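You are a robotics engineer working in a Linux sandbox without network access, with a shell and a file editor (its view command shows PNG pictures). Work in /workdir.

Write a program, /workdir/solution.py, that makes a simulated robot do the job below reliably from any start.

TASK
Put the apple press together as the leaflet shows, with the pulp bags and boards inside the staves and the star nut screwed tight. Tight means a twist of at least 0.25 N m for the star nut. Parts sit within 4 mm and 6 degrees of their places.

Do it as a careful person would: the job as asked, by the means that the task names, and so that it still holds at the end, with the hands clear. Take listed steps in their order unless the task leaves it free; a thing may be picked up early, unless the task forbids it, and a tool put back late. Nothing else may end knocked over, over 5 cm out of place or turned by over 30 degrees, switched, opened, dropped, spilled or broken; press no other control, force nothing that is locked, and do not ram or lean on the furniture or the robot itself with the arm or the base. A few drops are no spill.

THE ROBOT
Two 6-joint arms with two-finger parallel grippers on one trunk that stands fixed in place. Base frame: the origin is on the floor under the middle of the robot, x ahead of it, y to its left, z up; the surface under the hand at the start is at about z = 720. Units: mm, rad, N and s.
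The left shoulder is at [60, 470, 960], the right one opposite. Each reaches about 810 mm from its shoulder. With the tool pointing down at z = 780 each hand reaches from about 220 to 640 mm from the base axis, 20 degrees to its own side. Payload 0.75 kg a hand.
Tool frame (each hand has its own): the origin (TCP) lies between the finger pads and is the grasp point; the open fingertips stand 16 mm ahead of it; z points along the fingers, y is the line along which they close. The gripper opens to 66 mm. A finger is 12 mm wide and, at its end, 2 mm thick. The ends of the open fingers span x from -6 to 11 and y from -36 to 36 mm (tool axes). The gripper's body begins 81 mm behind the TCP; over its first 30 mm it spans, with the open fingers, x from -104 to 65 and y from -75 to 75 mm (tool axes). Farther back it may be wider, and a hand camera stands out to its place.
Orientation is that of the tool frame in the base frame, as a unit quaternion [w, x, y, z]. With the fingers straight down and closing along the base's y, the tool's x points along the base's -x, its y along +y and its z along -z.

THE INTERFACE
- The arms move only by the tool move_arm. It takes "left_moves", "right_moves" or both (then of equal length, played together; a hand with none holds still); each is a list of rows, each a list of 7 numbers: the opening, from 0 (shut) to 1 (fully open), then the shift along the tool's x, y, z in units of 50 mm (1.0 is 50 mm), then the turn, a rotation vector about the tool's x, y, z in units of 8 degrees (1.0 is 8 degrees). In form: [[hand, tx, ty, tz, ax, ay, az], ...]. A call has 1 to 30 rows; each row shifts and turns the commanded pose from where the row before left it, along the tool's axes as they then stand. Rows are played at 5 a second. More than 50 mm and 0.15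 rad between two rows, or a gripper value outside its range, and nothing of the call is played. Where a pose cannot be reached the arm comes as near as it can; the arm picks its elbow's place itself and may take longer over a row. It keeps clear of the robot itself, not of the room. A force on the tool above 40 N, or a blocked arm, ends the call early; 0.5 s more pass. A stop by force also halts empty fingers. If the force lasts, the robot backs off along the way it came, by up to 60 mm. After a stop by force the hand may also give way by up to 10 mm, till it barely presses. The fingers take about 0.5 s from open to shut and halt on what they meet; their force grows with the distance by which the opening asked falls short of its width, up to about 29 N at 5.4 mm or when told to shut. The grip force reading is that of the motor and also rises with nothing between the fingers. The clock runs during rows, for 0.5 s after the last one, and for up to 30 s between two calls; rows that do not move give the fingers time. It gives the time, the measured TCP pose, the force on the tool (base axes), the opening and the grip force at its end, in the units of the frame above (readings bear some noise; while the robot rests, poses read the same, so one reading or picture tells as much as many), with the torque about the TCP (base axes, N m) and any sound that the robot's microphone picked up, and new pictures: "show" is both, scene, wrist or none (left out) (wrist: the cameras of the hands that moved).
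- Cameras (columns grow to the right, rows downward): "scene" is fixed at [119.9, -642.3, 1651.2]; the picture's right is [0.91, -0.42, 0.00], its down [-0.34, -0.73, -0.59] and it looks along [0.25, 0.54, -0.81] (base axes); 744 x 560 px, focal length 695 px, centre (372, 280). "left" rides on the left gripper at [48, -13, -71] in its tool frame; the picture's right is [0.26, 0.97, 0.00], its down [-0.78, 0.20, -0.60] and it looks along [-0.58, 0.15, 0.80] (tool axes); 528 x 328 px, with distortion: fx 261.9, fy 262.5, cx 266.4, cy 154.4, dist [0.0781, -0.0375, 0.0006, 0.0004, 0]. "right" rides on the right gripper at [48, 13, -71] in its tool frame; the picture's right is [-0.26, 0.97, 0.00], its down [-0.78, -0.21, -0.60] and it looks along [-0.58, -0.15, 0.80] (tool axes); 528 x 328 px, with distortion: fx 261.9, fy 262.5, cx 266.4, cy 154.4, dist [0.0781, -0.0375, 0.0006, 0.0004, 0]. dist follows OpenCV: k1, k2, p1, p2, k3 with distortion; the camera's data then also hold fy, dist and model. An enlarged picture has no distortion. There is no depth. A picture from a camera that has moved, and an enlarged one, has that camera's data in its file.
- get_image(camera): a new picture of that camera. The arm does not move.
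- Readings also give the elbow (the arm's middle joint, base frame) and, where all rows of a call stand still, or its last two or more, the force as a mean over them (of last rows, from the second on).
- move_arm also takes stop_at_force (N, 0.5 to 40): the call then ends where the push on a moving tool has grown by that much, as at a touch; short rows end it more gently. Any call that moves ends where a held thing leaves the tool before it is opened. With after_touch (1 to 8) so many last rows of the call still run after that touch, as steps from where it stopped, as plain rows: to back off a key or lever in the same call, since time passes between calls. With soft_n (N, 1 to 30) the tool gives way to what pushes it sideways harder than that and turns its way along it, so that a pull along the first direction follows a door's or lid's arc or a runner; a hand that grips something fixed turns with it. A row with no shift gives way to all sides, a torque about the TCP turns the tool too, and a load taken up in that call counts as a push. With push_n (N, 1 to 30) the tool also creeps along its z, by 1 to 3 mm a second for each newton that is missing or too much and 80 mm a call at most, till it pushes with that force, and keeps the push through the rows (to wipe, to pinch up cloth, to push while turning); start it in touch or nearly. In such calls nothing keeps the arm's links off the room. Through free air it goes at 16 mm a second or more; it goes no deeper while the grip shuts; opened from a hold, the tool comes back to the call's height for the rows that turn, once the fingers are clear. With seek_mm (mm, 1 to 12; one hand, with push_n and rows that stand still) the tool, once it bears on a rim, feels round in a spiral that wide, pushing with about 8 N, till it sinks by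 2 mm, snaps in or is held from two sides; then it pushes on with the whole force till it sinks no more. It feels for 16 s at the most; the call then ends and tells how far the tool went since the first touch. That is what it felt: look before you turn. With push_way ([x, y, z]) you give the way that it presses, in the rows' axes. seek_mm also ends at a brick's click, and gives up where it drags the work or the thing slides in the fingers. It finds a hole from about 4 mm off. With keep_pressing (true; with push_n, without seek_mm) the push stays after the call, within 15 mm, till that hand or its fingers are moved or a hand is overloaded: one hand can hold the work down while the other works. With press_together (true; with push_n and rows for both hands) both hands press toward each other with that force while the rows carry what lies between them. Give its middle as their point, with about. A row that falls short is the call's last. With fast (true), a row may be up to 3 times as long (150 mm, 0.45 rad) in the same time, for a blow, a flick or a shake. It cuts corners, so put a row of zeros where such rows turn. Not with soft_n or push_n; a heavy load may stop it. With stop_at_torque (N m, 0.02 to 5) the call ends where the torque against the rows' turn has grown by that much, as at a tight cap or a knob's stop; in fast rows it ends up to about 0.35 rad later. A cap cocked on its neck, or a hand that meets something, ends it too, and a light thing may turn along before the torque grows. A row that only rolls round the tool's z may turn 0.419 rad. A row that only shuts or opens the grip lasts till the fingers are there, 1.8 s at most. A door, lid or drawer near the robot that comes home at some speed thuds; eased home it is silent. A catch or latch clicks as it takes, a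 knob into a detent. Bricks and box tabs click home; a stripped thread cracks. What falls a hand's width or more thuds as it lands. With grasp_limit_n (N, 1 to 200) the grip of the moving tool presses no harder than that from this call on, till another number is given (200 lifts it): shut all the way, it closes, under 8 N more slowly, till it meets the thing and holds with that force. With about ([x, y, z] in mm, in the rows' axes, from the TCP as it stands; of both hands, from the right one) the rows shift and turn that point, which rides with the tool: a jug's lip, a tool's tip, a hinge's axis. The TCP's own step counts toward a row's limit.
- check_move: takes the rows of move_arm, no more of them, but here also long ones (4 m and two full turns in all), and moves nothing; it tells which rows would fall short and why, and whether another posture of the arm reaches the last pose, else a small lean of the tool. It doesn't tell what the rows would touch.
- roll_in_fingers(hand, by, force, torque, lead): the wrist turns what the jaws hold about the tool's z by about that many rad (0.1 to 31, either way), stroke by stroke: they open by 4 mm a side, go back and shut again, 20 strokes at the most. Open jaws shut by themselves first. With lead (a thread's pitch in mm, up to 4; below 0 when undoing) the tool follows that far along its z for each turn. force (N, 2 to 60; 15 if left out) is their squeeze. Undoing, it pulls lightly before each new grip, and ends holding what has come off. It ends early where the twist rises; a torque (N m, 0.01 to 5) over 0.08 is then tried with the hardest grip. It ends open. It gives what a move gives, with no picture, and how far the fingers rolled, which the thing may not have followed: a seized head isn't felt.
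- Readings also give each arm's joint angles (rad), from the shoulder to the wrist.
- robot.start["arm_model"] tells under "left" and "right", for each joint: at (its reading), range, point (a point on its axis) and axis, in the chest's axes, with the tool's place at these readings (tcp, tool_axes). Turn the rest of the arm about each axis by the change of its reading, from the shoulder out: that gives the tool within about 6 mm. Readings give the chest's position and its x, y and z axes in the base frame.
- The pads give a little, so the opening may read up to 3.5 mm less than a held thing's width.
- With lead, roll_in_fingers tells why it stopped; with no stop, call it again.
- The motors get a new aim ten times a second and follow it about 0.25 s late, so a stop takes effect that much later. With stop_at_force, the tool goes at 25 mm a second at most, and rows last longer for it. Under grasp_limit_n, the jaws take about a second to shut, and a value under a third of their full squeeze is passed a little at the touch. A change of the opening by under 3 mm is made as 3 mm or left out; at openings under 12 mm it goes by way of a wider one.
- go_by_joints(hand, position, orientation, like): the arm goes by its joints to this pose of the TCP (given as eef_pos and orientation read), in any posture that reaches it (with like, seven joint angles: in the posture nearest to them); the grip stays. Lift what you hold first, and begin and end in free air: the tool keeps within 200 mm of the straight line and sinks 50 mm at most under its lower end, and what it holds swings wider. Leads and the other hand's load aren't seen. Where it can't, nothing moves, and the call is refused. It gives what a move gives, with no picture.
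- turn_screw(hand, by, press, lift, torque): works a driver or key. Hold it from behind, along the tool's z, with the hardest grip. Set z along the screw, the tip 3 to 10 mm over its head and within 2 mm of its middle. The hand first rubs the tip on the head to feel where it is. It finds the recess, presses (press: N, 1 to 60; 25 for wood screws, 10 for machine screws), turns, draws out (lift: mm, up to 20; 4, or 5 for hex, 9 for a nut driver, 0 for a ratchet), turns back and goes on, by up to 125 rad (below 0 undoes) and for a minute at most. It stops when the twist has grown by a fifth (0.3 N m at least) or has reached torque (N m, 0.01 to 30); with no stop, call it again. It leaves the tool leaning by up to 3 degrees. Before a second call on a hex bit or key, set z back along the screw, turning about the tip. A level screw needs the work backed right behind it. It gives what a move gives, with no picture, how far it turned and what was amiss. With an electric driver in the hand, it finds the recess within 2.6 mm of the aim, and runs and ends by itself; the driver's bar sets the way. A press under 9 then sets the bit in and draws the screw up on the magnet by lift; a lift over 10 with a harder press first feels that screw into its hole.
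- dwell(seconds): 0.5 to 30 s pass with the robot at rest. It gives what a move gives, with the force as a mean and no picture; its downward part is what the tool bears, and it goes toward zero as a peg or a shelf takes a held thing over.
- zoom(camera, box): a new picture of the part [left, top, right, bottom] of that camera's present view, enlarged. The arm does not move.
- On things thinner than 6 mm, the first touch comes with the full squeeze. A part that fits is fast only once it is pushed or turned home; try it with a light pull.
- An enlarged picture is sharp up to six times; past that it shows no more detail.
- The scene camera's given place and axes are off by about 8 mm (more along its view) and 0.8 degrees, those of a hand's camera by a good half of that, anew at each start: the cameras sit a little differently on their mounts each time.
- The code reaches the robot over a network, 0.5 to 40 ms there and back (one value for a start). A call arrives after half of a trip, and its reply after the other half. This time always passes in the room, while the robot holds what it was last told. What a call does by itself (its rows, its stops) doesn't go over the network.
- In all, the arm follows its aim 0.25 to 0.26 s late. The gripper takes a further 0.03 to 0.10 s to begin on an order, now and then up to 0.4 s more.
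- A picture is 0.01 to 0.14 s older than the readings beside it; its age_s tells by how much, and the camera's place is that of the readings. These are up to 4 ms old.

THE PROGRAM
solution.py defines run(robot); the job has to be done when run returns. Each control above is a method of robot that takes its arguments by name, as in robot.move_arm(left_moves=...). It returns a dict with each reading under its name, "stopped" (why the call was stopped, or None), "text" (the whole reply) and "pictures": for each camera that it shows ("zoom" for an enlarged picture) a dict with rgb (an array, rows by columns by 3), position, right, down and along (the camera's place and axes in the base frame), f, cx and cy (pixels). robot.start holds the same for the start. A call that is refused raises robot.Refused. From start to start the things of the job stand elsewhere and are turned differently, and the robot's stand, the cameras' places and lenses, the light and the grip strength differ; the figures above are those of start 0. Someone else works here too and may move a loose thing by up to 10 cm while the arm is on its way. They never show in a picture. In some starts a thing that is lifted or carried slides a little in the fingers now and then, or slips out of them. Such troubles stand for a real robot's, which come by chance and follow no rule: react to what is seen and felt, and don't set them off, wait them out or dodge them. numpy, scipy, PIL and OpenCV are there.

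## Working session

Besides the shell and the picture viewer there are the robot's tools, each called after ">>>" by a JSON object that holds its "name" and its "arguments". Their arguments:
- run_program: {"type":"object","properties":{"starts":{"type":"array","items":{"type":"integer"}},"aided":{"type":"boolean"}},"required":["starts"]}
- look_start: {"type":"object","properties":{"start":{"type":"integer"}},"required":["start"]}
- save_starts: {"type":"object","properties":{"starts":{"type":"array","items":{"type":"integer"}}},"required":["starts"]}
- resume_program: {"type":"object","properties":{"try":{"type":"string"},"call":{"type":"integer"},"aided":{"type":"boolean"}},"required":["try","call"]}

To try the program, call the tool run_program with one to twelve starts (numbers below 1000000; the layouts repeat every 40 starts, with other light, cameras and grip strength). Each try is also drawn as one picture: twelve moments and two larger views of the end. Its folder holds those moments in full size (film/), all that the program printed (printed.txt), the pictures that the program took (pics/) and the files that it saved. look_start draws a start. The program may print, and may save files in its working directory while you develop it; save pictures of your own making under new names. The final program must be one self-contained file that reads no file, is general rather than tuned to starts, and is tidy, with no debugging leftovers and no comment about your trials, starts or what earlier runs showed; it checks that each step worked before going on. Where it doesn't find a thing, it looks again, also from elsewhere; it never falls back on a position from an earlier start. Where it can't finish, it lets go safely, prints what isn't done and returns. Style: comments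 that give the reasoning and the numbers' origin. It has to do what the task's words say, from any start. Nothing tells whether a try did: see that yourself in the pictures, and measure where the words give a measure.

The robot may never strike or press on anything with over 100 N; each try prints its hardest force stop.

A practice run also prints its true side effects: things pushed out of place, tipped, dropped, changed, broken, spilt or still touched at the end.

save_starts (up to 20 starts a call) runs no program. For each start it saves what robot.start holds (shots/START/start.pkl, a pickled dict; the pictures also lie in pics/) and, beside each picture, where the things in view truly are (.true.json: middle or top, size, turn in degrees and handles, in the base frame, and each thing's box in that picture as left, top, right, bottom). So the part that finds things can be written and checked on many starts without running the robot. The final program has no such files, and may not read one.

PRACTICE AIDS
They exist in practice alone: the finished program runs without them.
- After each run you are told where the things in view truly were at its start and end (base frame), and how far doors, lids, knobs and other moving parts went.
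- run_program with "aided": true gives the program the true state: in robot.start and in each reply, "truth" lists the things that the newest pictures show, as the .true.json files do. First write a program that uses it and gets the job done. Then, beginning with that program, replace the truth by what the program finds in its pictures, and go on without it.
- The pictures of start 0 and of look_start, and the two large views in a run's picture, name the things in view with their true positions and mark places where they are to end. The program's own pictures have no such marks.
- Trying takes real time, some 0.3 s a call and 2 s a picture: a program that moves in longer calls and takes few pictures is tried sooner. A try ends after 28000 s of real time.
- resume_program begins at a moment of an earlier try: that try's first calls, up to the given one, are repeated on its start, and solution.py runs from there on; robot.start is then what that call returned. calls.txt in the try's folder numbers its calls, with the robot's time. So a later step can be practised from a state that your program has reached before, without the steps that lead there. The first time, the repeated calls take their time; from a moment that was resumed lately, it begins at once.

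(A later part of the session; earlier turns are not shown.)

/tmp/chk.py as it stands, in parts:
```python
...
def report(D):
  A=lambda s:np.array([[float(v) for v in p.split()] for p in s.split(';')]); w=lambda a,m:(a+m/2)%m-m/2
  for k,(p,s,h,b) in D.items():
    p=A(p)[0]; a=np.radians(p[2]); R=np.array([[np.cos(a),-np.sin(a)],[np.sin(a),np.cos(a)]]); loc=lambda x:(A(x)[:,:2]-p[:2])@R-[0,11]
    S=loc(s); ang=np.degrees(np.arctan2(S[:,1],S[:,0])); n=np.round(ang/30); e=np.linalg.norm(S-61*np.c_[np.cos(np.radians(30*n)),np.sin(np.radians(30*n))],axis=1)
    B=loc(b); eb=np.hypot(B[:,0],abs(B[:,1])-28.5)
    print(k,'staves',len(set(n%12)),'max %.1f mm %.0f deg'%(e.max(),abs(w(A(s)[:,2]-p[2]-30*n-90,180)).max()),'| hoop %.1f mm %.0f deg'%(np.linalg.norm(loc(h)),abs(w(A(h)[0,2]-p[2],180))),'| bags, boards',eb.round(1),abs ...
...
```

>>> {"name": "run_program", "arguments": {"starts": [60,61,62,63,64,65,66,67,68,69]}}

```text
start 60: the program ran to its end; ended at 1369 s after 1121 calls; force stops 0; side effects: none; picture: runs/088_start60/film.png
truly, at the start (base frame, mm): apple press pan middle [369.0, -2.0, 810.0], turned -85.0 degrees; oak stave middle [204.0, 383.0, 789.0], turned -87.0 degrees; oak stave middle [206.0, 339.0, 789.0], turned -87.0 degrees; oak stave middle [209.0, 295.0, 789.0], turned -87.0 degrees; oak stave middle [211.0, 251.0, 789.0], turned -87.0 degrees; oak stave middle [214.0, 207.0, 789.0], turned -87.0 degrees; oak stave middle [216.0, 163.0, 789.0], turned -87.0 degrees; oak stave middle [266.0, 386.0, 789.0], turned -87.0 degrees; oak stave middle [268.0, 342.0, 789.0], turned -87.0 degrees; oak stave middle [271.0, 298.0, 789.0], turned -87.0 degrees; oak stave middle [273.0, 254.0, 789.0], turned -87.0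 degrees; oak stave middle [276.0, 211.0, 789.0], turned -87.0 degrees; oak stave middle [278.0, 167.0, 789.0], turned -87.0 degrees; basket hoop middle [399.0, 315.0, 751.0], turned -12.0 degrees; pulp bag middle [228.0, -193.0, 771.0], turned -90.0 degrees; half-round pressing board middle [421.0, -193.0, 737.0], turned -90.0 degrees
truly, at the end (base frame, mm): apple press pan middle [363.0, 3.0, 810.0], turned -91.0 degrees; oak stave middle [435.0, 2.0, 810.0], turned 91.0 degrees; oak stave middle [343.0, -49.0, 810.0], turned 148.0 degrees; oak stave middle [427.0, 33.0, 810.0], turned 120.0 degrees; oak stave middle [405.0, 56.0, 810.0], turned -31.0 degrees; oak stave middle [375.0, 64.0, 810.0], turned -1.0 degrees; oak stave middle [344.0, 57.0, 810.0], turned -151.0 degrees; oak stave middle [322.0, 35.0, 810.0], turned -121.0 degrees; oak stave middle [313.0, 4.0, 810.0], turned -91.0 degrees; oak stave middle [321.0, -26.0, 810.0], turned 118.0 degrees; oak stave middle [426.0, -28.0, 810.0], turned -122.0 degrees; basket hoop middle [374.0, 4.0, 874.0], turned 89.0 degrees; pulp bag middle [346.0, 4.0, 792.0], turned 89.0 degrees; half-round pressing board middle [346.0, 4.0, 843.0], turned 89.0 degrees; pulp bag middle [403.0, 2.0, 792.0], turned -91.0 degrees; half-round pressing board middle [404.0, 3.0, 843.0], turned -91.0 degrees
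Step done: bag
Step done: board
Step done: stave
Step done: hoop
Step done: block
Step done: washer
Step done: nut
The press is put together and its nut is tight.

start 61: the program ran to its end; ended at 1447 s after 1132 calls; force stops 0; side effects: none; picture: runs/088_start61/film.png
truly, at the start (base frame, mm): apple press pan middle [380.0, -34.0, 810.0], turned -86.0 degrees; oak stave middle [288.0, 333.0, 789.0], turned -88.0 degrees; oak stave middle [289.0, 289.0, 789.0], turned -88.0 degrees; oak stave middle [290.0, 245.0, 789.0], turned -88.0 degrees; oak stave middle [291.0, 201.0, 789.0], turned -88.0 degrees; oak stave middle [292.0, 157.0, 789.0], turned -88.0 degrees; oak stave middle [294.0, 113.0, 789.0], turned -88.0 degrees; oak stave middle [350.0, 334.0, 789.0], turned -88.0 degrees; oak stave middle [351.0, 290.0, 789.0], turned -88.0 degrees; oak stave middle [352.0, 246.0, 789.0], turned -88.0 degrees; oak stave middle [353.0, 202.0, 789.0], turned -88.0 degrees; oak stave middle [354.0, 158.0, 789.0], turned -88.0 degrees; oak stave middle [356.0, 114.0, 789.0], turned -88.0 degrees; basket hoop middle [505.0, 292.0, 751.0], turned -156.0 degrees; pulp bag middle [256.0, -238.0, 771.0], turned -92.0 degrees; half-round pressing board middle [479.0, -203.0, 737.0], turned 174.0 degrees
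truly, at the end (base frame, mm): apple press pan middle [380.0, -34.0, 810.0], turned -86.0 degrees; oak stave middle [336.0, -7.0, 810.0], turned 64.0 degrees; oak stave middle [357.0, 17.0, 810.0], turned 34.0 degrees; oak stave middle [417.0, 22.0, 810.0], turned -26.0 degrees; oak stave middle [451.0, -29.0, 810.0], turned -85.0 degrees; oak stave middle [445.0, -60.0, 810.0], turned -117.0 degrees; oak stave middle [424.0, -84.0, 810.0], turned -146.0 degrees; oak stave middle [387.0, 27.0, 810.0], turned 5.0 degrees; oak stave middle [340.0, -67.0, 810.0], turned -56.0 degrees; oak stave middle [364.0, -88.0, 810.0], turned -24.0 degrees; oak stave middle [330.0, -37.0, 810.0], turned -87.0 degrees; oak stave middle [441.0, 1.0, 810.0], turned -57.0 degrees; oak stave middle [394.0, -94.0, 810.0], turned -176.0 degrees; basket hoop middle [391.0, -34.0, 874.0], turned -86.0 degrees; pulp bag middle [362.0, -36.0, 792.0], turned 94.0 degrees; half-round pressing board middle [420.0, -32.0, 843.0], turned -86.0 degrees
Step done: bag
Step done: board
Step done: stave
Step done: hoop
Step done: block
Step done: washer
Step done: nut
The press is put together and its nut is tight.

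start 62: the program ran to its end; ended at 1259 s after 1039 calls; force stops 0; side effects: none; picture: runs/088_start62/film.png
truly, at the start (base frame, mm): apple press pan middle [349.0, 66.0, 810.0], turned -91.0 degrees; oak stave middle [271.0, 458.0, 789.0], turned -92.0 degrees; oak stave middle [269.0, 414.0, 789.0], turned -92.0 degrees; oak stave middle [267.0, 370.0, 789.0], turned -92.0 degrees; oak stave middle [266.0, 327.0, 789.0], turned -92.0 degrees; oak stave middle [264.0, 283.0, 789.0], turned -92.0 degrees; oak stave middle [262.0, 239.0, 789.0], turned -92.0 degrees; oak stave middle [333.0, 456.0, 789.0], turned -92.0 degrees; oak stave middle [331.0, 412.0, 789.0], turned -92.0 degrees; oak stave middle [329.0, 368.0, 789.0], turned -92.0 degrees; oak stave middle [328.0, 324.0, 789.0], turned -92.0 degrees; oak stave middle [326.0, 280.0, 789.0], turned -92.0 degrees; oak stave middle [324.0, 236.0, 789.0], turned -92.0 degrees; basket hoop middle [489.0, 323.0, 751.0], turned 166.0 degrees; pulp bag middle [284.0, -143.0, 771.0], turned -92.0 degrees; half-round pressing board middle [478.0, -149.0, 737.0], turned -92.0 degrees
truly, at the end (base frame, mm): apple press pan middle [349.0, 66.0, 810.0], turned -91.0 degrees; oak stave middle [359.0, 5.0, 810.0], turned -179.0 degrees; oak stave middle [412.0, 35.0, 810.0], turned 58.0 degrees; oak stave middle [361.0, 126.0, 810.0], turned 180.0 degrees; oak stave middle [412.0, 96.0, 810.0], turned -60.0 degrees; oak stave middle [420.0, 65.0, 810.0], turned 89.0 degrees; oak stave middle [389.0, 13.0, 810.0], turned -151.0 degrees; oak stave middle [328.0, 13.0, 810.0], turned -29.0 degrees; oak stave middle [306.0, 36.0, 810.0], turned -61.0 degrees; oak stave middle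 [299.0, 66.0, 810.0], turned -90.0 degrees; oak stave middle [308.0, 97.0, 810.0], turned -121.0 degrees; oak stave middle [330.0, 119.0, 810.0], turned -151.0 degrees; oak stave middle [391.0, 118.0, 810.0], turned -30.0 degrees; basket hoop middle [361.0, 65.0, 874.0], turned -91.0 degrees; half-round pressing board middle [331.0, 66.0, 843.0], turned 92.0 degrees; half-round pressing board middle [389.0, 67.0, 843.0], turned -90.0 degrees
Step done: bag
Step done: board
Step done: stave
Step done: hoop
Making sure again: a block is not where it was
Step done: block
Step done: washer
Step done: nut
The press is put together and its nut is tight.

start 63: the program ran to its end; ended at 1377 s after 1082 calls; force stops 0; side effects: none; picture: runs/088_start63/film.png
truly, at the start (base frame, mm): apple press pan middle [411.0, -103.0, 810.0], turned -97.0 degrees; oak stave middle [339.0, 300.0, 789.0], turned -87.0 degrees; oak stave middle [341.0, 256.0, 789.0], turned -87.0 degrees; oak stave middle [343.0, 212.0, 789.0], turned -87.0 degrees; oak stave middle [345.0, 168.0, 789.0], turned -87.0 degrees; oak stave middle [347.0, 124.0, 789.0], turned -87.0 degrees; oak stave middle [350.0, 80.0, 789.0], turned -87.0 degrees; oak stave middle [401.0, 303.0, 789.0], turned -87.0 degrees; oak stave middle [403.0, 259.0, 789.0], turned -87.0 degrees; oak stave middle [405.0, 215.0, 789.0], turned -87.0 degrees; oak stave middle [407.0, 171.0, 789.0], turned -87.0 degrees; oak stave middle [409.0, 127.0, 789.0], turned -87.0 degrees; oak stave middle [411.0, 83.0, 789.0], turned -87.0 degrees; basket hoop middle [513.0, 248.0, 751.0], turned -94.0 degrees; pulp bag middle [314.0, -312.0, 771.0], turned 28.0 degrees; half-round pressing board middle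 [521.0, -293.0, 737.0], turned -90.0 degrees
truly, at the end (base frame, mm): apple press pan middle [411.0, -103.0, 810.0], turned -98.0 degrees; oak stave middle [373.0, -67.0, 810.0], turned 53.0 degrees; oak stave middle [398.0, -48.0, 810.0], turned 22.0 degrees; oak stave middle [458.0, -56.0, 810.0], turned -38.0 degrees; oak stave middle [414.0, -165.0, 810.0], turned 170.0 degrees; oak stave middle [482.0, -112.0, 810.0], turned -97.0 degrees; oak stave middle [385.0, -153.0, 810.0], turned 143.0 degrees; oak stave middle [365.0, -127.0, 810.0], turned -68.0 degrees; oak stave middle [361.0, -96.0, 810.0], turned -98.0 degrees; oak stave middle [429.0, -43.0, 810.0], turned -8.0 degrees; oak stave middle [444.0, -161.0, 810.0], turned -157.0 degrees; oak stave middle [478.0, -80.0, 810.0], turned -69.0 degrees; oak stave middle [469.0, -141.0, 810.0], turned -128.0 degrees; basket hoop middle [422.0, -105.0, 874.0], turned -97.0 degrees; pulp bag middle [450.0, -108.0, 792.0], turned -98.0 degrees; half-round pressing board middle [392.0, -101.0, 843.0], turned 82.0 degrees
Step done: bag
Step done: board
Step done: stave
Step done: hoop
Step done: block
Step done: washer
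Step done: nut
The press is put together and its nut is tight.

start 64: the program ran to its end; ended at 1281 s after 1066 calls; force stops 0; side effects: none; picture: runs/088_start64/film.png
truly, at the start (base frame, mm): apple press pan middle [409.0, -40.0, 810.0], turned -101.0 degrees; oak stave middle [300.0, 333.0, 789.0], turned -90.0 degrees; oak stave middle [300.0, 289.0, 789.0], turned -90.0 degrees; oak stave middle [300.0, 245.0, 789.0], turned -90.0 degrees; oak stave middle [299.0, 201.0, 789.0], turned -90.0 degrees; oak stave middle [299.0, 157.0, 789.0], turned -90.0 degrees; oak stave middle [299.0, 113.0, 789.0], turned -90.0 degrees; oak stave middle [362.0, 333.0, 789.0], turned -90.0 degrees; oak stave middle [362.0, 289.0, 789.0], turned -90.0 degrees; oak stave middle [361.0, 245.0, 789.0], turned -90.0 degrees; oak stave middle [361.0, 201.0, 789.0], turned -90.0 degrees; oak stave middle [361.0, 157.0, 789.0], turned -90.0 degrees; oak stave middle [361.0, 113.0, 789.0], turned -90.0 degrees; basket hoop middle [511.0, 277.0, 751.0], turned -162.0 degrees; pulp bag middle [294.0, -220.0, 771.0], turned 77.0 degrees; half-round pressing board middle [471.0, -243.0, 737.0], turned -90.0 degrees
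truly, at the end (base frame, mm): apple press pan middle [409.0, -39.0, 810.0], turned -101.0 degrees; oak stave middle [374.0, -1.0, 810.0], turned 48.0 degrees; oak stave middle [477.0, -22.0, 810.0], turned 109.0 degrees; oak stave middle [401.0, 16.0, 810.0], turned -162.0 degrees; oak stave middle [460.0, 4.0, 810.0], turned 139.0 degrees; oak stave middle [480.0, -54.0, 810.0], turned -102.0 degrees; oak stave middle [439.0, -99.0, 810.0], turned -161.0 degrees; oak stave middle [360.0, -29.0, 810.0], turned 80.0 degrees; oak stave middle [362.0, -61.0, 810.0], turned 108.0 degrees; oak stave middle [379.0, -87.0, 810.0], turned 139.0 degrees; oak stave middle [432.0, 19.0, 810.0], turned 169.0 degrees; oak stave middle [408.0, -101.0, 810.0], turned 169.0 degrees; oak stave middle [465.0, -82.0, 810.0], turned -131.0 degrees; basket hoop middle [421.0, -41.0, 874.0], turned -101.0 degrees; pulp bag middle [391.0, -37.0, 792.0], turned 79.0 degrees; half-round pressing board middle [448.0, -47.0, 843.0], turned -101.0 degrees
Step done: bag
Step done: board
Step done: stave
Step done: hoop
Step done: block
Step done: washer
Step done: nut
The press is put together and its nut is tight.

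start 65: the program ran to its end; ended at 1365 s after 1132 calls; force stops 0; side effects: none; picture: runs/088_start65/film.png
truly, at the start (base frame, mm): apple press pan middle [411.0, -109.0, 810.0], turned 92.0 degrees; oak stave middle [280.0, 290.0, 789.0], turned -93.0 degrees; oak stave middle [278.0, 246.0, 789.0], turned -93.0 degrees; oak stave middle [275.0, 202.0, 789.0], turned -93.0 degrees; oak stave middle [273.0, 158.0, 789.0], turned -93.0 degrees; oak stave middle [271.0, 114.0, 789.0], turned -93.0 degrees; oak stave middle [268.0, 70.0, 789.0], turned -93.0 degrees; oak stave middle [342.0, 286.0, 789.0], turned -93.0 degrees; oak stave middle [340.0, 242.0, 789.0], turned -93.0 degrees; oak stave middle [337.0, 198.0, 789.0], turned -93.0 degrees; oak stave middle [335.0, 154.0, 789.0], turned -93.0 degrees; oak stave middle [333.0, 110.0, 789.0], turned -93.0 degrees; oak stave middle [330.0, 67.0, 789.0], turned -93.0 degrees; basket hoop middle [442.0, 317.0, 750.0], turned 82.0 degrees; pulp bag middle [263.0, -306.0, 771.0], turned 82.0 degrees; half-round pressing board middle [473.0, -276.0, 737.0], turned -101.0 degrees
truly, at the end (base frame, mm): apple press pan middle [411.0, -109.0, 810.0], turned 92.0 degrees; oak stave middle [429.0, -55.0, 810.0], turned -28.0 degrees; oak stave middle [340.0, -112.0, 810.0], turned -89.0 degrees; oak stave middle [461.0, -107.0, 810.0], turned -87.0 degrees; oak stave middle [454.0, -138.0, 810.0], turned -118.0 degrees; oak stave middle [368.0, -58.0, 810.0], turned -149.0 degrees; oak stave middle [402.0, -170.0, 810.0], turned 3.0 degrees; oak stave middle [452.0, -77.0, 810.0], turned -58.0 degrees; oak stave middle [398.0, -49.0, 810.0], turned 3.0 degrees; oak stave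 middle [347.0, -81.0, 810.0], turned -117.0 degrees; oak stave middle [349.0, -142.0, 810.0], turned -58.0 degrees; oak stave middle [372.0, -163.0, 810.0], turned -28.0 degrees; oak stave middle [433.0, -161.0, 810.0], turned 32.0 degrees; basket hoop middle [401.0, -108.0, 874.0], turned -88.0 degrees; pulp bag middle [430.0, -110.0, 792.0], turned -88.0 degrees; half-round pressing board middle [431.0, -109.0, 843.0], turned -87.0 degrees
Step done: bag
Making sure again: stopped in row 6 (right hand): the held thing left the tool; the commanded pose is now the measured one
A board has slipped out of the fingers.
Step done: board
Step done: stave
Step done: hoop
Making sure again: stopped in row 6 (right hand): the held thing left the tool; the commanded pose is now the measured one
A block has slipped out of the fingers.
Step done: block
Step done: washer
Step done: nut
The press is put together and its nut is tight.

start 66: the program ran to its end; ended at 1398 s after 1150 calls; force stops 0; side effects: none; picture: runs/088_start66/film.png
truly, at the start (base frame, mm): apple press pan middle [416.0, 109.0, 810.0], turned 78.0 degrees; oak stave middle [316.0, 490.0, 789.0], turned -85.0 degrees; oak stave middle [320.0, 446.0, 789.0], turned -85.0 degrees; oak stave middle [323.0, 402.0, 789.0], turned -85.0 degrees; oak stave middle [327.0, 358.0, 789.0], turned -85.0 degrees; oak stave middle [330.0, 314.0, 789.0], turned -85.0 degrees; oak stave middle [334.0, 270.0, 789.0], turned -85.0 degrees; oak stave middle [378.0, 495.0, 789.0], turned -85.0 degrees; oak stave middle [382.0, 451.0, 789.0], turned -85.0 degrees; oak stave middle [385.0, 407.0, 789.0], turned -85.0 degrees; oak stave middle [389.0, 363.0, 789.0], turned -85.0 degrees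; oak stave middle [392.0, 319.0, 789.0], turned -85.0 degrees; oak stave middle [395.0, 275.0, 789.0], turned -85.0 degrees; basket hoop middle [541.0, 357.0, 751.0], turned -8.0 degrees; pulp bag middle [317.0, -58.0, 771.0], turned 177.0 degrees; half-round pressing board middle [521.0, -97.0, 737.0], turned -91.0 degrees
truly, at the end (base frame, mm): apple press pan middle [416.0, 109.0, 810.0], turned 78.0 degrees; oak stave middle [364.0, 66.0, 810.0], turned -42.0 degrees; oak stave middle [347.0, 93.0, 810.0], turned -73.0 degrees; oak stave middle [346.0, 124.0, 810.0], turned -102.0 degrees; oak stave middle [360.0, 152.0, 810.0], turned 48.0 degrees; oak stave middle [387.0, 169.0, 810.0], turned -162.0 degrees; oak stave middle [418.0, 171.0, 810.0], turned -12.0 degrees; oak stave middle [392.0, 52.0, 810.0], turned -12.0 degrees; oak stave middle [463.0, 130.0, 810.0], turned 108.0 degrees; oak stave middle [446.0, 157.0, 810.0], turned -42.0 degrees; oak stave middle [465.0, 99.0, 810.0], turned 78.0 degrees; oak stave middle [424.0, 54.0, 810.0], turned 17.0 degrees; oak stave middle [450.0, 71.0, 810.0], turned 47.0 degrees; basket hoop middle [406.0, 112.0, 874.0], turned 78.0 degrees; pulp bag middle [379.0, 118.0, 792.0], turned 77.0 degrees; half-round pressing board middle [433.0, 108.0, 843.0], turned -102.0 degrees
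Step done: bag
Step done: board
Step done: stave
Step done: hoop
Step done: block
Step done: washer
Step done: nut
The press is put together and its nut is tight.

start 67: the program ran to its end; ended at 1290 s after 1009 calls; force stops 0; side effects: none; picture: runs/088_start67/film.png
truly, at the start (base frame, mm): apple press pan middle [370.0, -93.0, 810.0], turned -9.0 degrees; oak stave middle [271.0, 298.0, 789.0], turned -84.0 degrees; oak stave middle [276.0, 254.0, 789.0], turned -84.0 degrees; oak stave middle [280.0, 211.0, 789.0], turned -84.0 degrees; oak stave middle [285.0, 167.0, 789.0], turned -84.0 degrees; oak stave middle [290.0, 123.0, 789.0], turned -84.0 degrees; oak stave middle [294.0, 79.0, 789.0], turned -84.0 degrees; oak stave middle [333.0, 305.0, 789.0], turned -84.0 degrees; oak stave middle [337.0, 261.0, 789.0], turned -84.0 degrees; oak stave middle [342.0, 217.0, 789.0], turned -84.0 degrees; oak stave middle [347.0, 173.0, 789.0], turned -84.0 degrees; oak stave middle [351.0, 130.0, 789.0], turned -84.0 degrees; oak stave middle [356.0, 86.0, 789.0], turned -84.0 degrees; basket hoop middle [503.0, 181.0, 751.0], turned -92.0 degrees; pulp bag middle [262.0, -293.0, 771.0], turned 160.0 degrees; half-round pressing board middle [471.0, -293.0, 737.0], turned -90.0 degrees
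truly, at the end (base frame, mm): apple press pan middle [370.0, -93.0, 810.0], turned -9.0 degrees; oak stave middle [316.0, -104.0, 810.0], turned 111.0 degrees; oak stave middle [325.0, -44.0, 810.0], turned 51.0 degrees; oak stave middle [381.0, -22.0, 810.0], turned 173.0 degrees; oak stave middle [363.0, -142.0, 810.0], turned -10.0 degrees; oak stave middle [334.0, -129.0, 810.0], turned 141.0 degrees; oak stave middle [419.0, -120.0, 810.0], turned -129.0 degrees; oak stave middle [312.0, -72.0, 810.0], turned 81.0 degrees; oak stave middle [429.0, -60.0, 810.0], turned 111.0 degrees; oak stave middle [410.0, -34.0, 810.0], turned 141.0 degrees; oak stave middle [350.0, -25.0, 810.0], turned -159.0 degrees; oak stave middle [432.0, -91.0, 810.0], turned -99.0 degrees; oak stave middle [394.0, -139.0, 810.0], turned -158.0 degrees; basket hoop middle [372.0, -81.0, 874.0], turned -9.0 degrees; pulp bag middle [368.0, -111.0, 793.0], turned 172.0 degrees; half-round pressing board middle [368.0, -110.0, 843.0], turned 172.0 degrees
Step done: bag
Step done: board
Step done: stave
Step done: hoop
Step done: block
Step done: washer
Step done: nut
The press is put together and its nut is tight.

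start 68: the program ran to its end; ended at 1369 s after 1119 calls; force stops 0; side effects: none; picture: runs/088_start68/film.png
truly, at the start (base frame, mm): apple press pan middle [490.0, 17.0, 810.0], turned 98.0 degrees; oak stave middle [413.0, 396.0, 789.0], turned -85.0 degrees; oak stave middle [417.0, 352.0, 789.0], turned -85.0 degrees; oak stave middle [420.0, 308.0, 789.0], turned -85.0 degrees; oak stave middle [424.0, 264.0, 789.0], turned -85.0 degrees; oak stave middle [428.0, 221.0, 789.0], turned -85.0 degrees; oak stave middle [431.0, 177.0, 789.0], turned -85.0 degrees; oak stave middle [475.0, 401.0, 789.0], turned -85.0 degrees; oak stave middle [479.0, 357.0, 789.0], turned -85.0 degrees; oak stave middle [482.0, 314.0, 789.0], turned -85.0 degrees; oak stave middle [486.0, 270.0, 789.0], turned -85.0 degrees; oak stave middle [490.0, 226.0, 789.0], turned -85.0 degrees; oak stave middle [493.0, 182.0, 789.0], turned -85.0 degrees; basket hoop middle [607.0, 302.0, 751.0], turned -85.0 degrees; pulp bag middle [402.0, -196.0, 771.0], turned -3.0 degrees; half-round pressing board middle [634.0, -170.0, 737.0], turned -101.0 degrees
truly, at the end (base frame, mm): apple press pan middle [490.0, 18.0, 810.0], turned 98.0 degrees; oak stave middle [441.0, 64.0, 810.0], turned 38.0 degrees; oak stave middle [422.0, 39.0, 810.0], turned 68.0 degrees; oak stave middle [470.0, 77.0, 810.0], turned -172.0 degrees; oak stave middle [419.0, 7.0, 810.0], turned 99.0 degrees; oak stave middle [456.0, -40.0, 810.0], turned 158.0 degrees; oak stave middle [431.0, -21.0, 810.0], turned 128.0 degrees; oak stave middle [535.0, -6.0, 810.0], turned -111.0 degrees; oak stave middle [516.0, -32.0, 810.0], turned 39.0 degrees; oak stave middle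 [539.0, 25.0, 810.0], turned 98.0 degrees; oak stave middle [501.0, 73.0, 810.0], turned 158.0 degrees; oak stave middle [527.0, 54.0, 810.0], turned 128.0 degrees; basket hoop middle [480.0, 16.0, 874.0], turned -83.0 degrees; pulp bag middle [448.0, 12.0, 792.0], turned 99.0 degrees; half-round pressing board middle [506.0, 21.0, 843.0], turned -80.0 degrees; pulp bag middle [506.0, 20.0, 792.0], turned -82.0 degrees
Step done: bag
Step done: board
Step done: stave
Step done: hoop
Step done: block
Step done: washer
Step done: nut
The press is put together and its nut is tight.

start 69: the program ran to its end; ended at 1519 s after 1202 calls; force stops 2, the hardest at 40 N; side effects: none; picture: runs/088_start69/film.png
truly, at the start (base frame, mm): apple press pan middle [542.0, -108.0, 810.0], turned -88.0 degrees; oak stave middle [434.0, 287.0, 789.0], turned -91.0 degrees; oak stave middle [433.0, 243.0, 789.0], turned -91.0 degrees; oak stave middle [432.0, 200.0, 789.0], turned -91.0 degrees; oak stave middle [431.0, 156.0, 789.0], turned -91.0 degrees; oak stave middle [430.0, 112.0, 789.0], turned -91.0 degrees; oak stave middle [429.0, 68.0, 789.0], turned -91.0 degrees; oak stave middle [496.0, 286.0, 789.0], turned -91.0 degrees; oak stave middle [495.0, 242.0, 789.0], turned -91.0 degrees; oak stave middle [494.0, 198.0, 789.0], turned -91.0 degrees; oak stave middle [493.0, 154.0, 789.0], turned -91.0 degrees; oak stave middle [492.0, 110.0, 789.0], turned -91.0 degrees; oak stave middle [491.0, 66.0, 789.0], turned -91.0 degrees; basket hoop middle [626.0, 191.0, 751.0], turned -131.0 degrees; pulp bag middle [412.0, -272.0, 771.0], turned 52.0 degrees; half-round pressing board middle [621.0, -293.0, 737.0], turned -90.0 degrees
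truly, at the end (base frame, mm): apple press pan middle [542.0, -108.0, 810.0], turned -88.0 degrees; oak stave middle [582.0, -54.0, 810.0], turned -29.0 degrees; oak stave middle [500.0, -79.0, 810.0], turned -118.0 degrees; oak stave middle [605.0, -76.0, 810.0], turned -59.0 degrees; oak stave middle [555.0, -168.0, 810.0], turned -177.0 degrees; oak stave middle [552.0, -46.0, 810.0], turned -179.0 degrees; oak stave middle [502.0, -139.0, 810.0], turned 123.0 degrees; oak stave middle [607.0, -136.0, 810.0], turned 62.0 degrees; oak stave middle [614.0, -105.0, 810.0], turned 91.0 degrees; oak stave middle [585.0, -159.0, 810.0], turned 31.0 degrees; oak stave middle [521.0, -56.0, 810.0], turned -149.0 degrees; oak stave middle [493.0, -109.0, 810.0], turned -88.0 degrees; oak stave middle [524.0, -161.0, 810.0], turned 152.0 degrees; basket hoop middle [554.0, -108.0, 874.0], turned 91.0 degrees; pulp bag middle [523.0, -109.0, 792.0], turned 92.0 degrees; half-round pressing board middle [524.0, -108.0, 843.0], turned 92.0 degrees
Making sure again: stopped in row 7 (right hand): the force on the tool passed its limit at 40 N (the readings are from after the stop); the commanded pose is now the measured one
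Making sure again: the right hand falls short of its place
Making sure again: stopped in row 8 (right hand): the force on the tool passed its limit at 40 N (the readings are from after the stop); the commanded pose is now the measured one
Step done: bag
Step done: board
Step done: stave
Step done: hoop
Step done: block
Step done: washer
Step done: nut
The press is put together and its nut is tight.
```

```bash
cd /workdir && md5sum solution.py runs/088_start6*/solution.py | cut -c1-32 | uniq -c && cat > /tmp/chk2.py <<'E'
import sys; sys.path.insert(0,'/tmp')
from chk import report
report({
60:("363 3 -91","435 2 91;343 -49 148;427 33 120;405 56 -31;375 64 -1;344 57 -151;322 35 -121;313 4 -91;321 -26 118;426 -28 -122","374 4 89","346 4 89;346 4 89;403 2 -91;404 3 -91"),
61:("380 -34 -86","336 -7 64;357 17 34;417 22 -26;451 -29 -85;445 -60 -117;424 -84 -146;387 27 5;340 -67 -56;364 -88 -24;330 -37 -87;441 1 -57;394 -94 -176","391 -34 -86","362 -36 94;420 -32 -86"),
62:("349 66 -91","359 5 -179;412 35 58;361 126 180;412 96 -60;420 65 89;389 13 -151;328 13 -29;306 36 -61;299 66 -90;308 97 -121;330 119 -151;391 118 -30","361 65 -91","331 66 92;389 67 -90"),
63:("411 -103 -98","373 -67 53;398 -48 22;458 -56 -38;414 -165 170;482 -112 -97;385 -153 143;365 -127 -68;361 -96 -98;429 -43 -8;444 -161 -157;478 -80 -69;469 -141 -128","422 -105 -97","450 -108 -98;392 -101 82"),
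64:("409 -39 -101","374 -1 48;477 -22 109;401 16 -162;460 4 139;480 -54 -102;439 -99 -161;360 -29 80;362 -61 108;379 -87 139;432 19 169;408 -101 169;465 -82 -131","421 -41 -101","391 -37 79;448 -47 -101"),
65:("411 -109 92","429 -55 -28;340 -112 -89;461 -107 -87;454 -138 -118;368 -58 -149;402 -170 3;452 -77 -58;398 -49 3;347 -81 -117;349 -142 -58;372 -163 -28;433 -161 32","401 -108 -88","430 -110 -88;431 -109 -87"),
66:("416 109 78","364 66 -42;347 93 -73;346 124 -102;360 152 48;387 169 -162;418 171 -12;392 52 -12;463 130 108;446 157 -42;465 99 78;424 54 17;450 71 47","406 112 78","379 118 77;433 108 -102"),
67:("370 -93 -9","316 -104 111;325 -44 51;381 -22 173;363 -142 -10;334 -129 141;419 -120 -129;312 -72 81;429 -60 111;410 -34 141;350 -25 -159;432 -91 -99;394 -139 -158","372 -81 -9","368 -111 172;368 -110 172"),
68:("490 18 98","441 64 38;422 39 68;470 77 -172;419 7 99;456 -40 158;431 -21 128;535 -6 -111;516 -32 39;539 25 98;501 73 158;527 54 128","480 16 -83","448 12 99;506 21 -80;506 20 -82"),
69:("542 -108 -88","582 -54 -29;500 -79 -118;605 -76 -59;555 -168 -177;552 -46 -179;502 -139 123;607 -136 62;614 -105 91;585 -159 31;521 -56 -149;493 -109 -88;524 -161 152","554 -108 91","523 -109 92;524 -108 92")})
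E
python /tmp/chk2.py; ls runs/088_start69 runs/088_start69/film; tail -16 runs/088_start60/calls.txt | cut -c1-260; echo; grep -n -i -E "stop|force" runs/088_start69/calls.txt | grep -v stop_at | head | cut -c1-260; ls runs/088_start69/pics | wc -l; ls runs/088_start69/pics | head -20
```

```text
     11 b9032bcf5cc2c043f0ddf74617a00daf
60 staves 10 max 1.0 mm 2 deg | hoop 1.2 mm 0 deg | bags, boards [0.9 0.9 0.6 1.7] 0.0 deg
61 staves 12 max 1.2 mm 2 deg | hoop 0.8 mm 0 deg | bags, boards [0.9 1. ] 0.0 deg
62 staves 12 max 1.5 mm 2 deg | hoop 1.3 mm 0 deg | bags, boards [0.6 1.8] 3.0 deg
63 staves 12 max 1.8 mm 2 deg | hoop 0.5 mm 1 deg | bags, boards [0.5 1.7] 0.0 deg
64 staves 12 max 1.3 mm 1 deg | hoop 1.2 mm 0 deg | bags, boards [1.6 0.5] 0.0 deg
65 staves 12 max 1.1 mm 1 deg | hoop 1.7 mm 0 deg | bags, boards [2.2 2.6] 1.0 deg
66 staves 12 max 0.8 mm 1 deg | hoop 1.0 mm 0 deg | bags, boards [1.8 2.6] 1.0 deg
67 staves 12 max 1.2 mm 2 deg | hoop 1.2 mm 0 deg | bags, boards [1.  0.8] 1.0 deg
68 staves 11 max 1.0 mm 1 deg | hoop 1.0 mm 1 deg | bags, boards [2.9 1.4 1.4] 2.0 deg
69 staves 12 max 1.3 mm 1 deg | hoop 1.1 mm 1 deg | bags, boards [1.6 0.8] 0.0 deg
runs/088_start69:
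calls.txt
film
film.png
pics
printed.txt
solution.py

runs/088_start69/film:
00_0s.png
01_40s.png
02_95s.png
03_167s.png
04_240s.png
05_337s.png
06_529s.png
07_738s.png
08_913s.png
09_1071s.png
10_1325s.png
11_1519s.png
1106 1345.6 s move_arm
1107 1346.6 s move_arm
1108 1347.5 s move_arm
1109 1349.3 s move_arm
1110 1353.8 s move_arm
1111 1353.8 s zoom
1112 1353.9 s zoom
1113 1353.9 s zoom
1114 1355.7 s move_arm
1115 1356.6 s move_arm
1116 1357.5 s move_arm
1117 1358.9 s move_arm
1118 1359.6 s move_arm
1119 1361.1 s move_arm
1120 1365.5 s move_arm
1121 1369.2 s move_arm

1036
000_left.json
000_left.png
000_right.json
000_right.png
000_scene.json
000_scene.png
008_zoom.json
008_zoom.png
010_zoom.json
010_zoom.png
013_zoom.json
013_zoom.png
015_zoom.json
015_zoom.png
018_zoom.json
018_zoom.png
020_zoom.json
020_zoom.png
023_zoom.json
023_zoom.png
```

View /workdir/runs/088_start69/film.png

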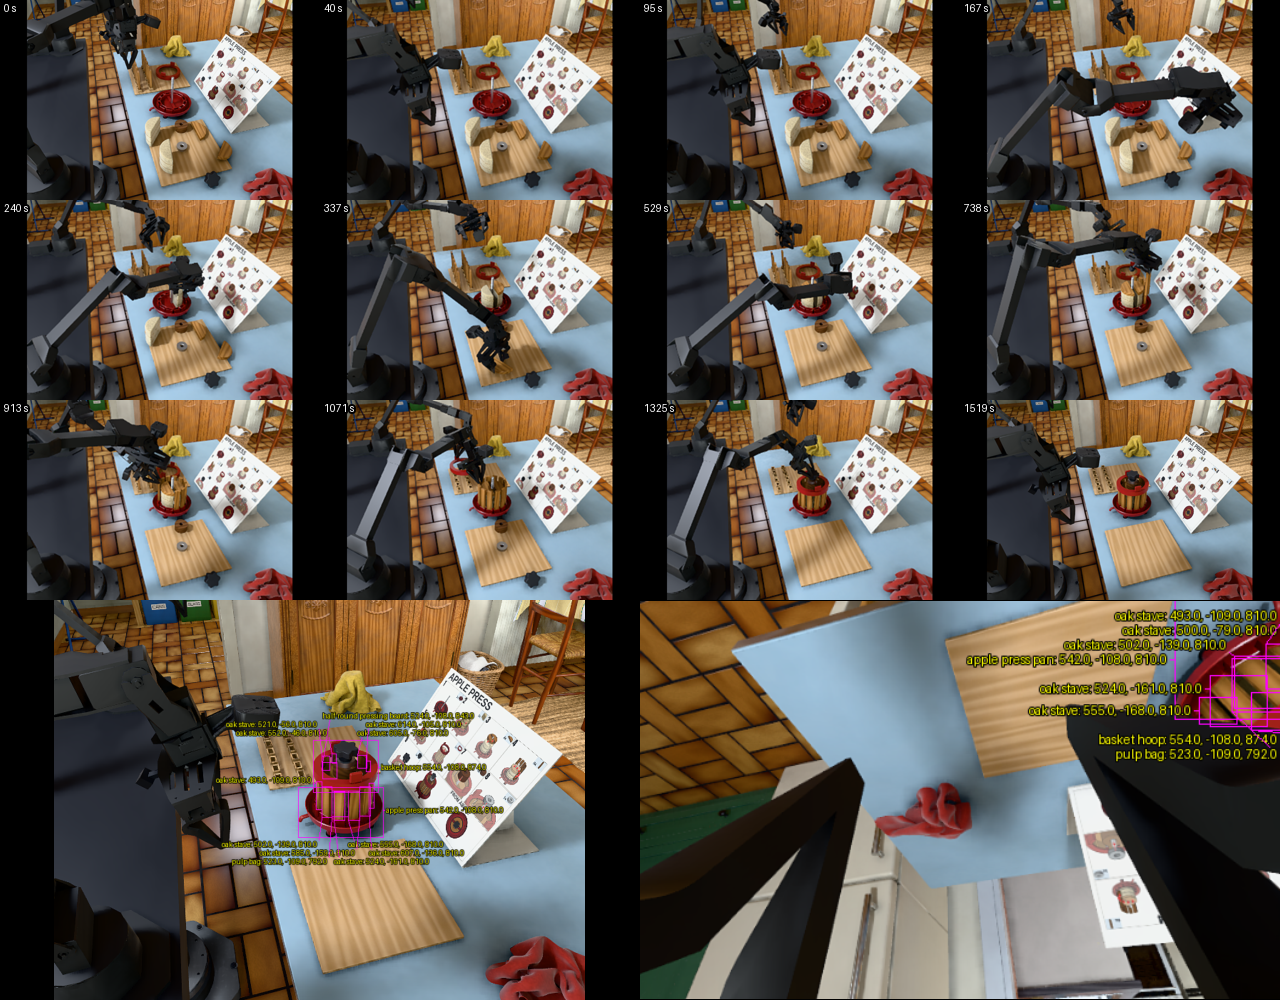

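```bash
cd /workdir && sed -n 95,215p runs/088_start69/calls.txt | awk '{printf "%s:%s:%s  ",$1,$2,substr($4,1,4)} NR%10==0{print ""}'; echo; cat runs/088_start69/printed.txt; cat runs/088_start69/pics/008_zoom.json; sed -n 1,130p src/p75_hands.py
```

```text
95:173.6:zoom  96:175.3:move  97:175.3:zoom  98:177.5:move  99:177.5:zoom  100:182.5:move  101:183.2:go_b  102:187.9:move  103:187.9:zoom  104:187.9:zoom  
105:189.3:move  106:190.6:move  107:191.9:move  108:194.0:move  109:197.2:move  110:197.2:zoom  111:197.3:zoom  112:204.4:move  113:206.9:move  114:206.9:zoom  
115:207.0:zoom  116:207.0:zoom  117:209.0:move  118:209.8:go_b  119:210.9:move  120:210.9:zoom  121:210.9:zoom  122:210.9:zoom  123:212.8:move  124:212.8:zoom  
125:212.8:zoom  126:212.8:zoom  127:215.4:move  128:215.4:zoom  129:215.4:zoom  130:215.5:zoom  131:215.5:zoom  132:216.5:go_b  133:217.7:move  134:217.7:zoom  
135:217.7:zoom  136:217.7:zoom  137:219.7:move  138:219.7:zoom  139:219.7:zoom  140:219.8:zoom  141:222.1:move  142:222.8:go_b  143:224.0:move  144:226.1:zoom  
145:226.1:zoom  146:226.1:zoom  147:227.5:move  148:227.5:zoom  149:227.5:zoom  150:227.6:zoom  151:227.6:zoom  152:230.2:zoom  153:230.2:zoom  154:230.2:zoom  
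155:232.7:move  156:232.7:zoom  157:232.8:zoom  158:232.8:zoom  159:232.8:zoom  160:235.2:move  161:235.2:zoom  162:235.2:zoom  163:235.3:zoom  164:235.3:zoom  
165:237.1:move  166:238.4:move  167:238.4:zoom  168:238.4:zoom  169:238.4:zoom  170:238.5:zoom  171:240.3:move  172:241.6:move  173:241.6:zoom  174:241.7:zoom  
175:241.7:zoom  176:241.7:zoom  177:243.0:move  178:243.7:go_b  179:250.3:move  180:251.2:move  181:251.2:zoom  182:251.2:zoom  183:252.5:move  184:253.9:move  
185:255.2:move  186:257.1:move  187:257.1:zoom  188:257.1:zoom  189:261.1:move  190:261.1:zoom  191:261.1:zoom  192:261.1:zoom  193:263.7:move  194:263.7:zoom  
195:263.8:zoom  196:263.8:zoom  197:265.6:move  198:266.9:move  199:266.9:zoom  200:266.9:zoom  201:266.9:zoom  202:267.0:zoom  203:268.1:move  204:269.4:move  
205:269.4:zoom  206:269.5:zoom  207:269.5:zoom  208:269.6:zoom  209:271.3:move  210:272.0:go_b  211:278.0:move  212:278.0:zoom  213:278.0:zoom  214:279.3:move  
215:280.6:move  
Making sure again: stopped in row 7 (right hand): the force on the tool passed its limit at 40 N (the readings are from after the stop); the commanded pose is now the measured one
Making sure again: the right hand falls short of its place
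Making sure again: stopped in row 8 (right hand): the force on the tool passed its limit at 40 N (the readings are from after the stop); the commanded pose is now the measured one
Step done: bag
Step done: board
Step done: stave
Step done: hoop
Step done: block
Step done: washer
Step done: nut
The press is put together and its nut is tight.
{"position": [310.6, -174.3, 1128.9], "right": [0.8986, 0.2119, 0.3841], "down": [0.2898, -0.9441, -0.157], "along": [0.3293, 0.2523, -0.9099], "f": 269.2, "cx": 266.8, "cy": 155.0, "age_s": 0.033}

# ---------------------------------------------------------------- handling

PRESS = 16.0        # mm by which a command may lead a thing that is held up; the soft arm then presses with 10 to 20 N


class Lost(Exception):
    """A thing is not where it was thought to be, on the table or in the hand."""

    def __init__(self, thing):
        super().__init__(f"a {thing.kind.name} is not where it was")
        self.thing = thing


def misfit(thing, T):
    """How far (mm, degrees) a thing is from a pose, or from the nearest that its symmetry makes the same."""
    D = inv(T) @ thing.T
    period = GRASPS[thing.kind].period
    twist = 0 if thing.kind in (BLOCK, WASHER, NUT) else math.degrees(wrap(heading(D), period))
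    off = thing.middle - apply(T, thing.kind.mesh.middle)
    off[2] = max(abs(off[2]) - 2.5, 0)      # what it rests on sets its height, which pictures tell to 2.5 mm
    return np.array([np.linalg.norm(off), math.hypot(lean(D), twist)])


def levelled(thing, T):
    """A thing's own place and heading at the height and level of the pose T, which pictures tell less well."""
    middle = thing.kind.mesh.middle
    R = rot(Z * heading(thing.T @ inv(T))) @ T[:3, :3]
    return pose((*thing.middle[:2], apply(T, middle)[2]), R) @ shift(*-middle)


def wound(T, nut, angle):
    """The pose T as it is carried along when a nut at the pose `nut` is turned clockwise down its thread."""
    x, y = nut[:2, 3]
    return shift(x, y, -PITCH * angle / (2 * math.pi)) @ turn(Z, -angle) @ shift(-x, -y) @ T


class Hands(Planner):
    """Taking things up and putting them down, under the eyes of all three cameras."""

    # Looking.

    def sees(self, camera, thing):
        return self.in_sight(camera.T, camera, samples(thing), self.bodies(but=[thing]) + self.robot_solids())

    def pictures_of(self, thing):
        """New pictures from those cameras that have a thing in sight, each first corrected by the pan if it can be.

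        One that has never been is left out: it may be so far off that it takes one thing's edges for another's.
        """
        pictures = []
        for camera in self.cameras:
            if self.sees(camera, thing) > 0.2:
                due = camera not in self.sighted or (thing is not self.pan
                                                     and apart(camera.T, self.sighted[camera])[0] > 10)
                if due and self.sees(camera, self.pan) > 0.2:
                    self.sight_pan(self.picture(camera, samples(self.pan)))
                if camera in self.sighted:
                    pictures.append(self.picture(camera, samples(thing), 14))
        return pictures

    def look(self, thing, doubts, about=None, least=LIKE_ENOUGH - 0.05):
        """Fit a thing anew, allowing that it has moved by each of `doubts` in turn.  Returns whether it was seen.

        A wider doubt wins only by a clearly better fit, as it gives more room to a false one.
        """
        pictures = self.pictures_of(thing)
        if not pictures:
            return False
        before, best = self.belief.P.copy(), (least - 0.05, None, None)
        for doubt in doubts:
            thing.loosen(doubt, about)
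            fit = self.fit(thing, pictures)
            if fit.likeness > best[0] + 0.05:
                best = fit.likeness, fit, self.belief.P
            self.belief.P = before.copy()
            if fit.likeness > 0.5 and fit.surprise < 4.5:
                break
        if best[1]:
            self.belief.P = best[2]
            best[1].accept()
        return bool(best[1])

    def look_in_hand(self, arm):
        """See how a thing sits in the fingers now: it can slide along the pads and turn between them."""
        thing = arm.load
        doubts = [spread((1, 0.2, 1), (0.3, 1.5, 0.3)), spread((4, 0.5, 4), (1.5, 6, 1.5)),
                  spread((8, 1, 8), (4, 18, 4))]
        if arm.dropped:
            raise Lost(thing)
        return self.look(thing, doubts, arm.tool @ shift(*PAD))

    def check_pan(self):
        """The pan stands free, so it may have been shifted with all that is in it."""
        shares = {camera: self.sees(camera, self.pan) for camera in self.sighted}
        if self.look(self.pan, [spread((mm, mm, 0), (0, 0, mm / 2)) for mm in (0.15, 3)]):
            self.sighted.update({camera: camera.T for camera in shares if shares[camera] > 0.2})
        elif max(shares.values()) > 0.5:
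            raise Lost(self.pan)

    def watch(self, arm, points, postures, thing, anew=False):
        """Have the other hand's camera on these points of a thing, well clear of these postures of this arm.

        A held thing turns most easily about the line along which the fingers close, which shows best along that line.
        """
        other, closing = self.other(arm), arm.tool_at(postures[0])[:3, 1]
        avoid = Placed([s for q in postures for s in arm.with_load(q)])
        screens = arm.solids(postures[0])
        eye = other.camera.T
        if (not anew and np.linalg.norm(eye[:3, 3] - points.mean(0)) < 400 and abs(eye[:3, 2] @ closing) > 0.4
                and Placed(other.solids()).gap(avoid, 40) >= 40
                and self.in_sight(eye, other.camera, points, self.bodies([thing]) + screens + other.solids()) > 0.7):
            return

        def cost(T, _):
            sameness = np.maximum(0, 1 - np.linalg.norm(T[:, :3, 3] - eye[:3, 3], axis=1) / 150)
            return -2.5 * np.abs(T[:, :3, 2] @ closing) + 5 * anew * sameness

        for share, far in ((0.85, 340), (0.6, 430), (0.35, 600)):
            q = self.viewpoint(other, points, (210, far), (10, 60), cost, share, [thing], avoid, screens)
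            way = q is not None and self.route(other, other.q, q)
            if way:
                return other.follow(other.through(way))
        self.go(other, HOME)

    # Taking.

    def approach(self, arm, T):
        """Go to a tool pose, the other arm drawing back if it stands too near that or an empty hand's way on."""
```

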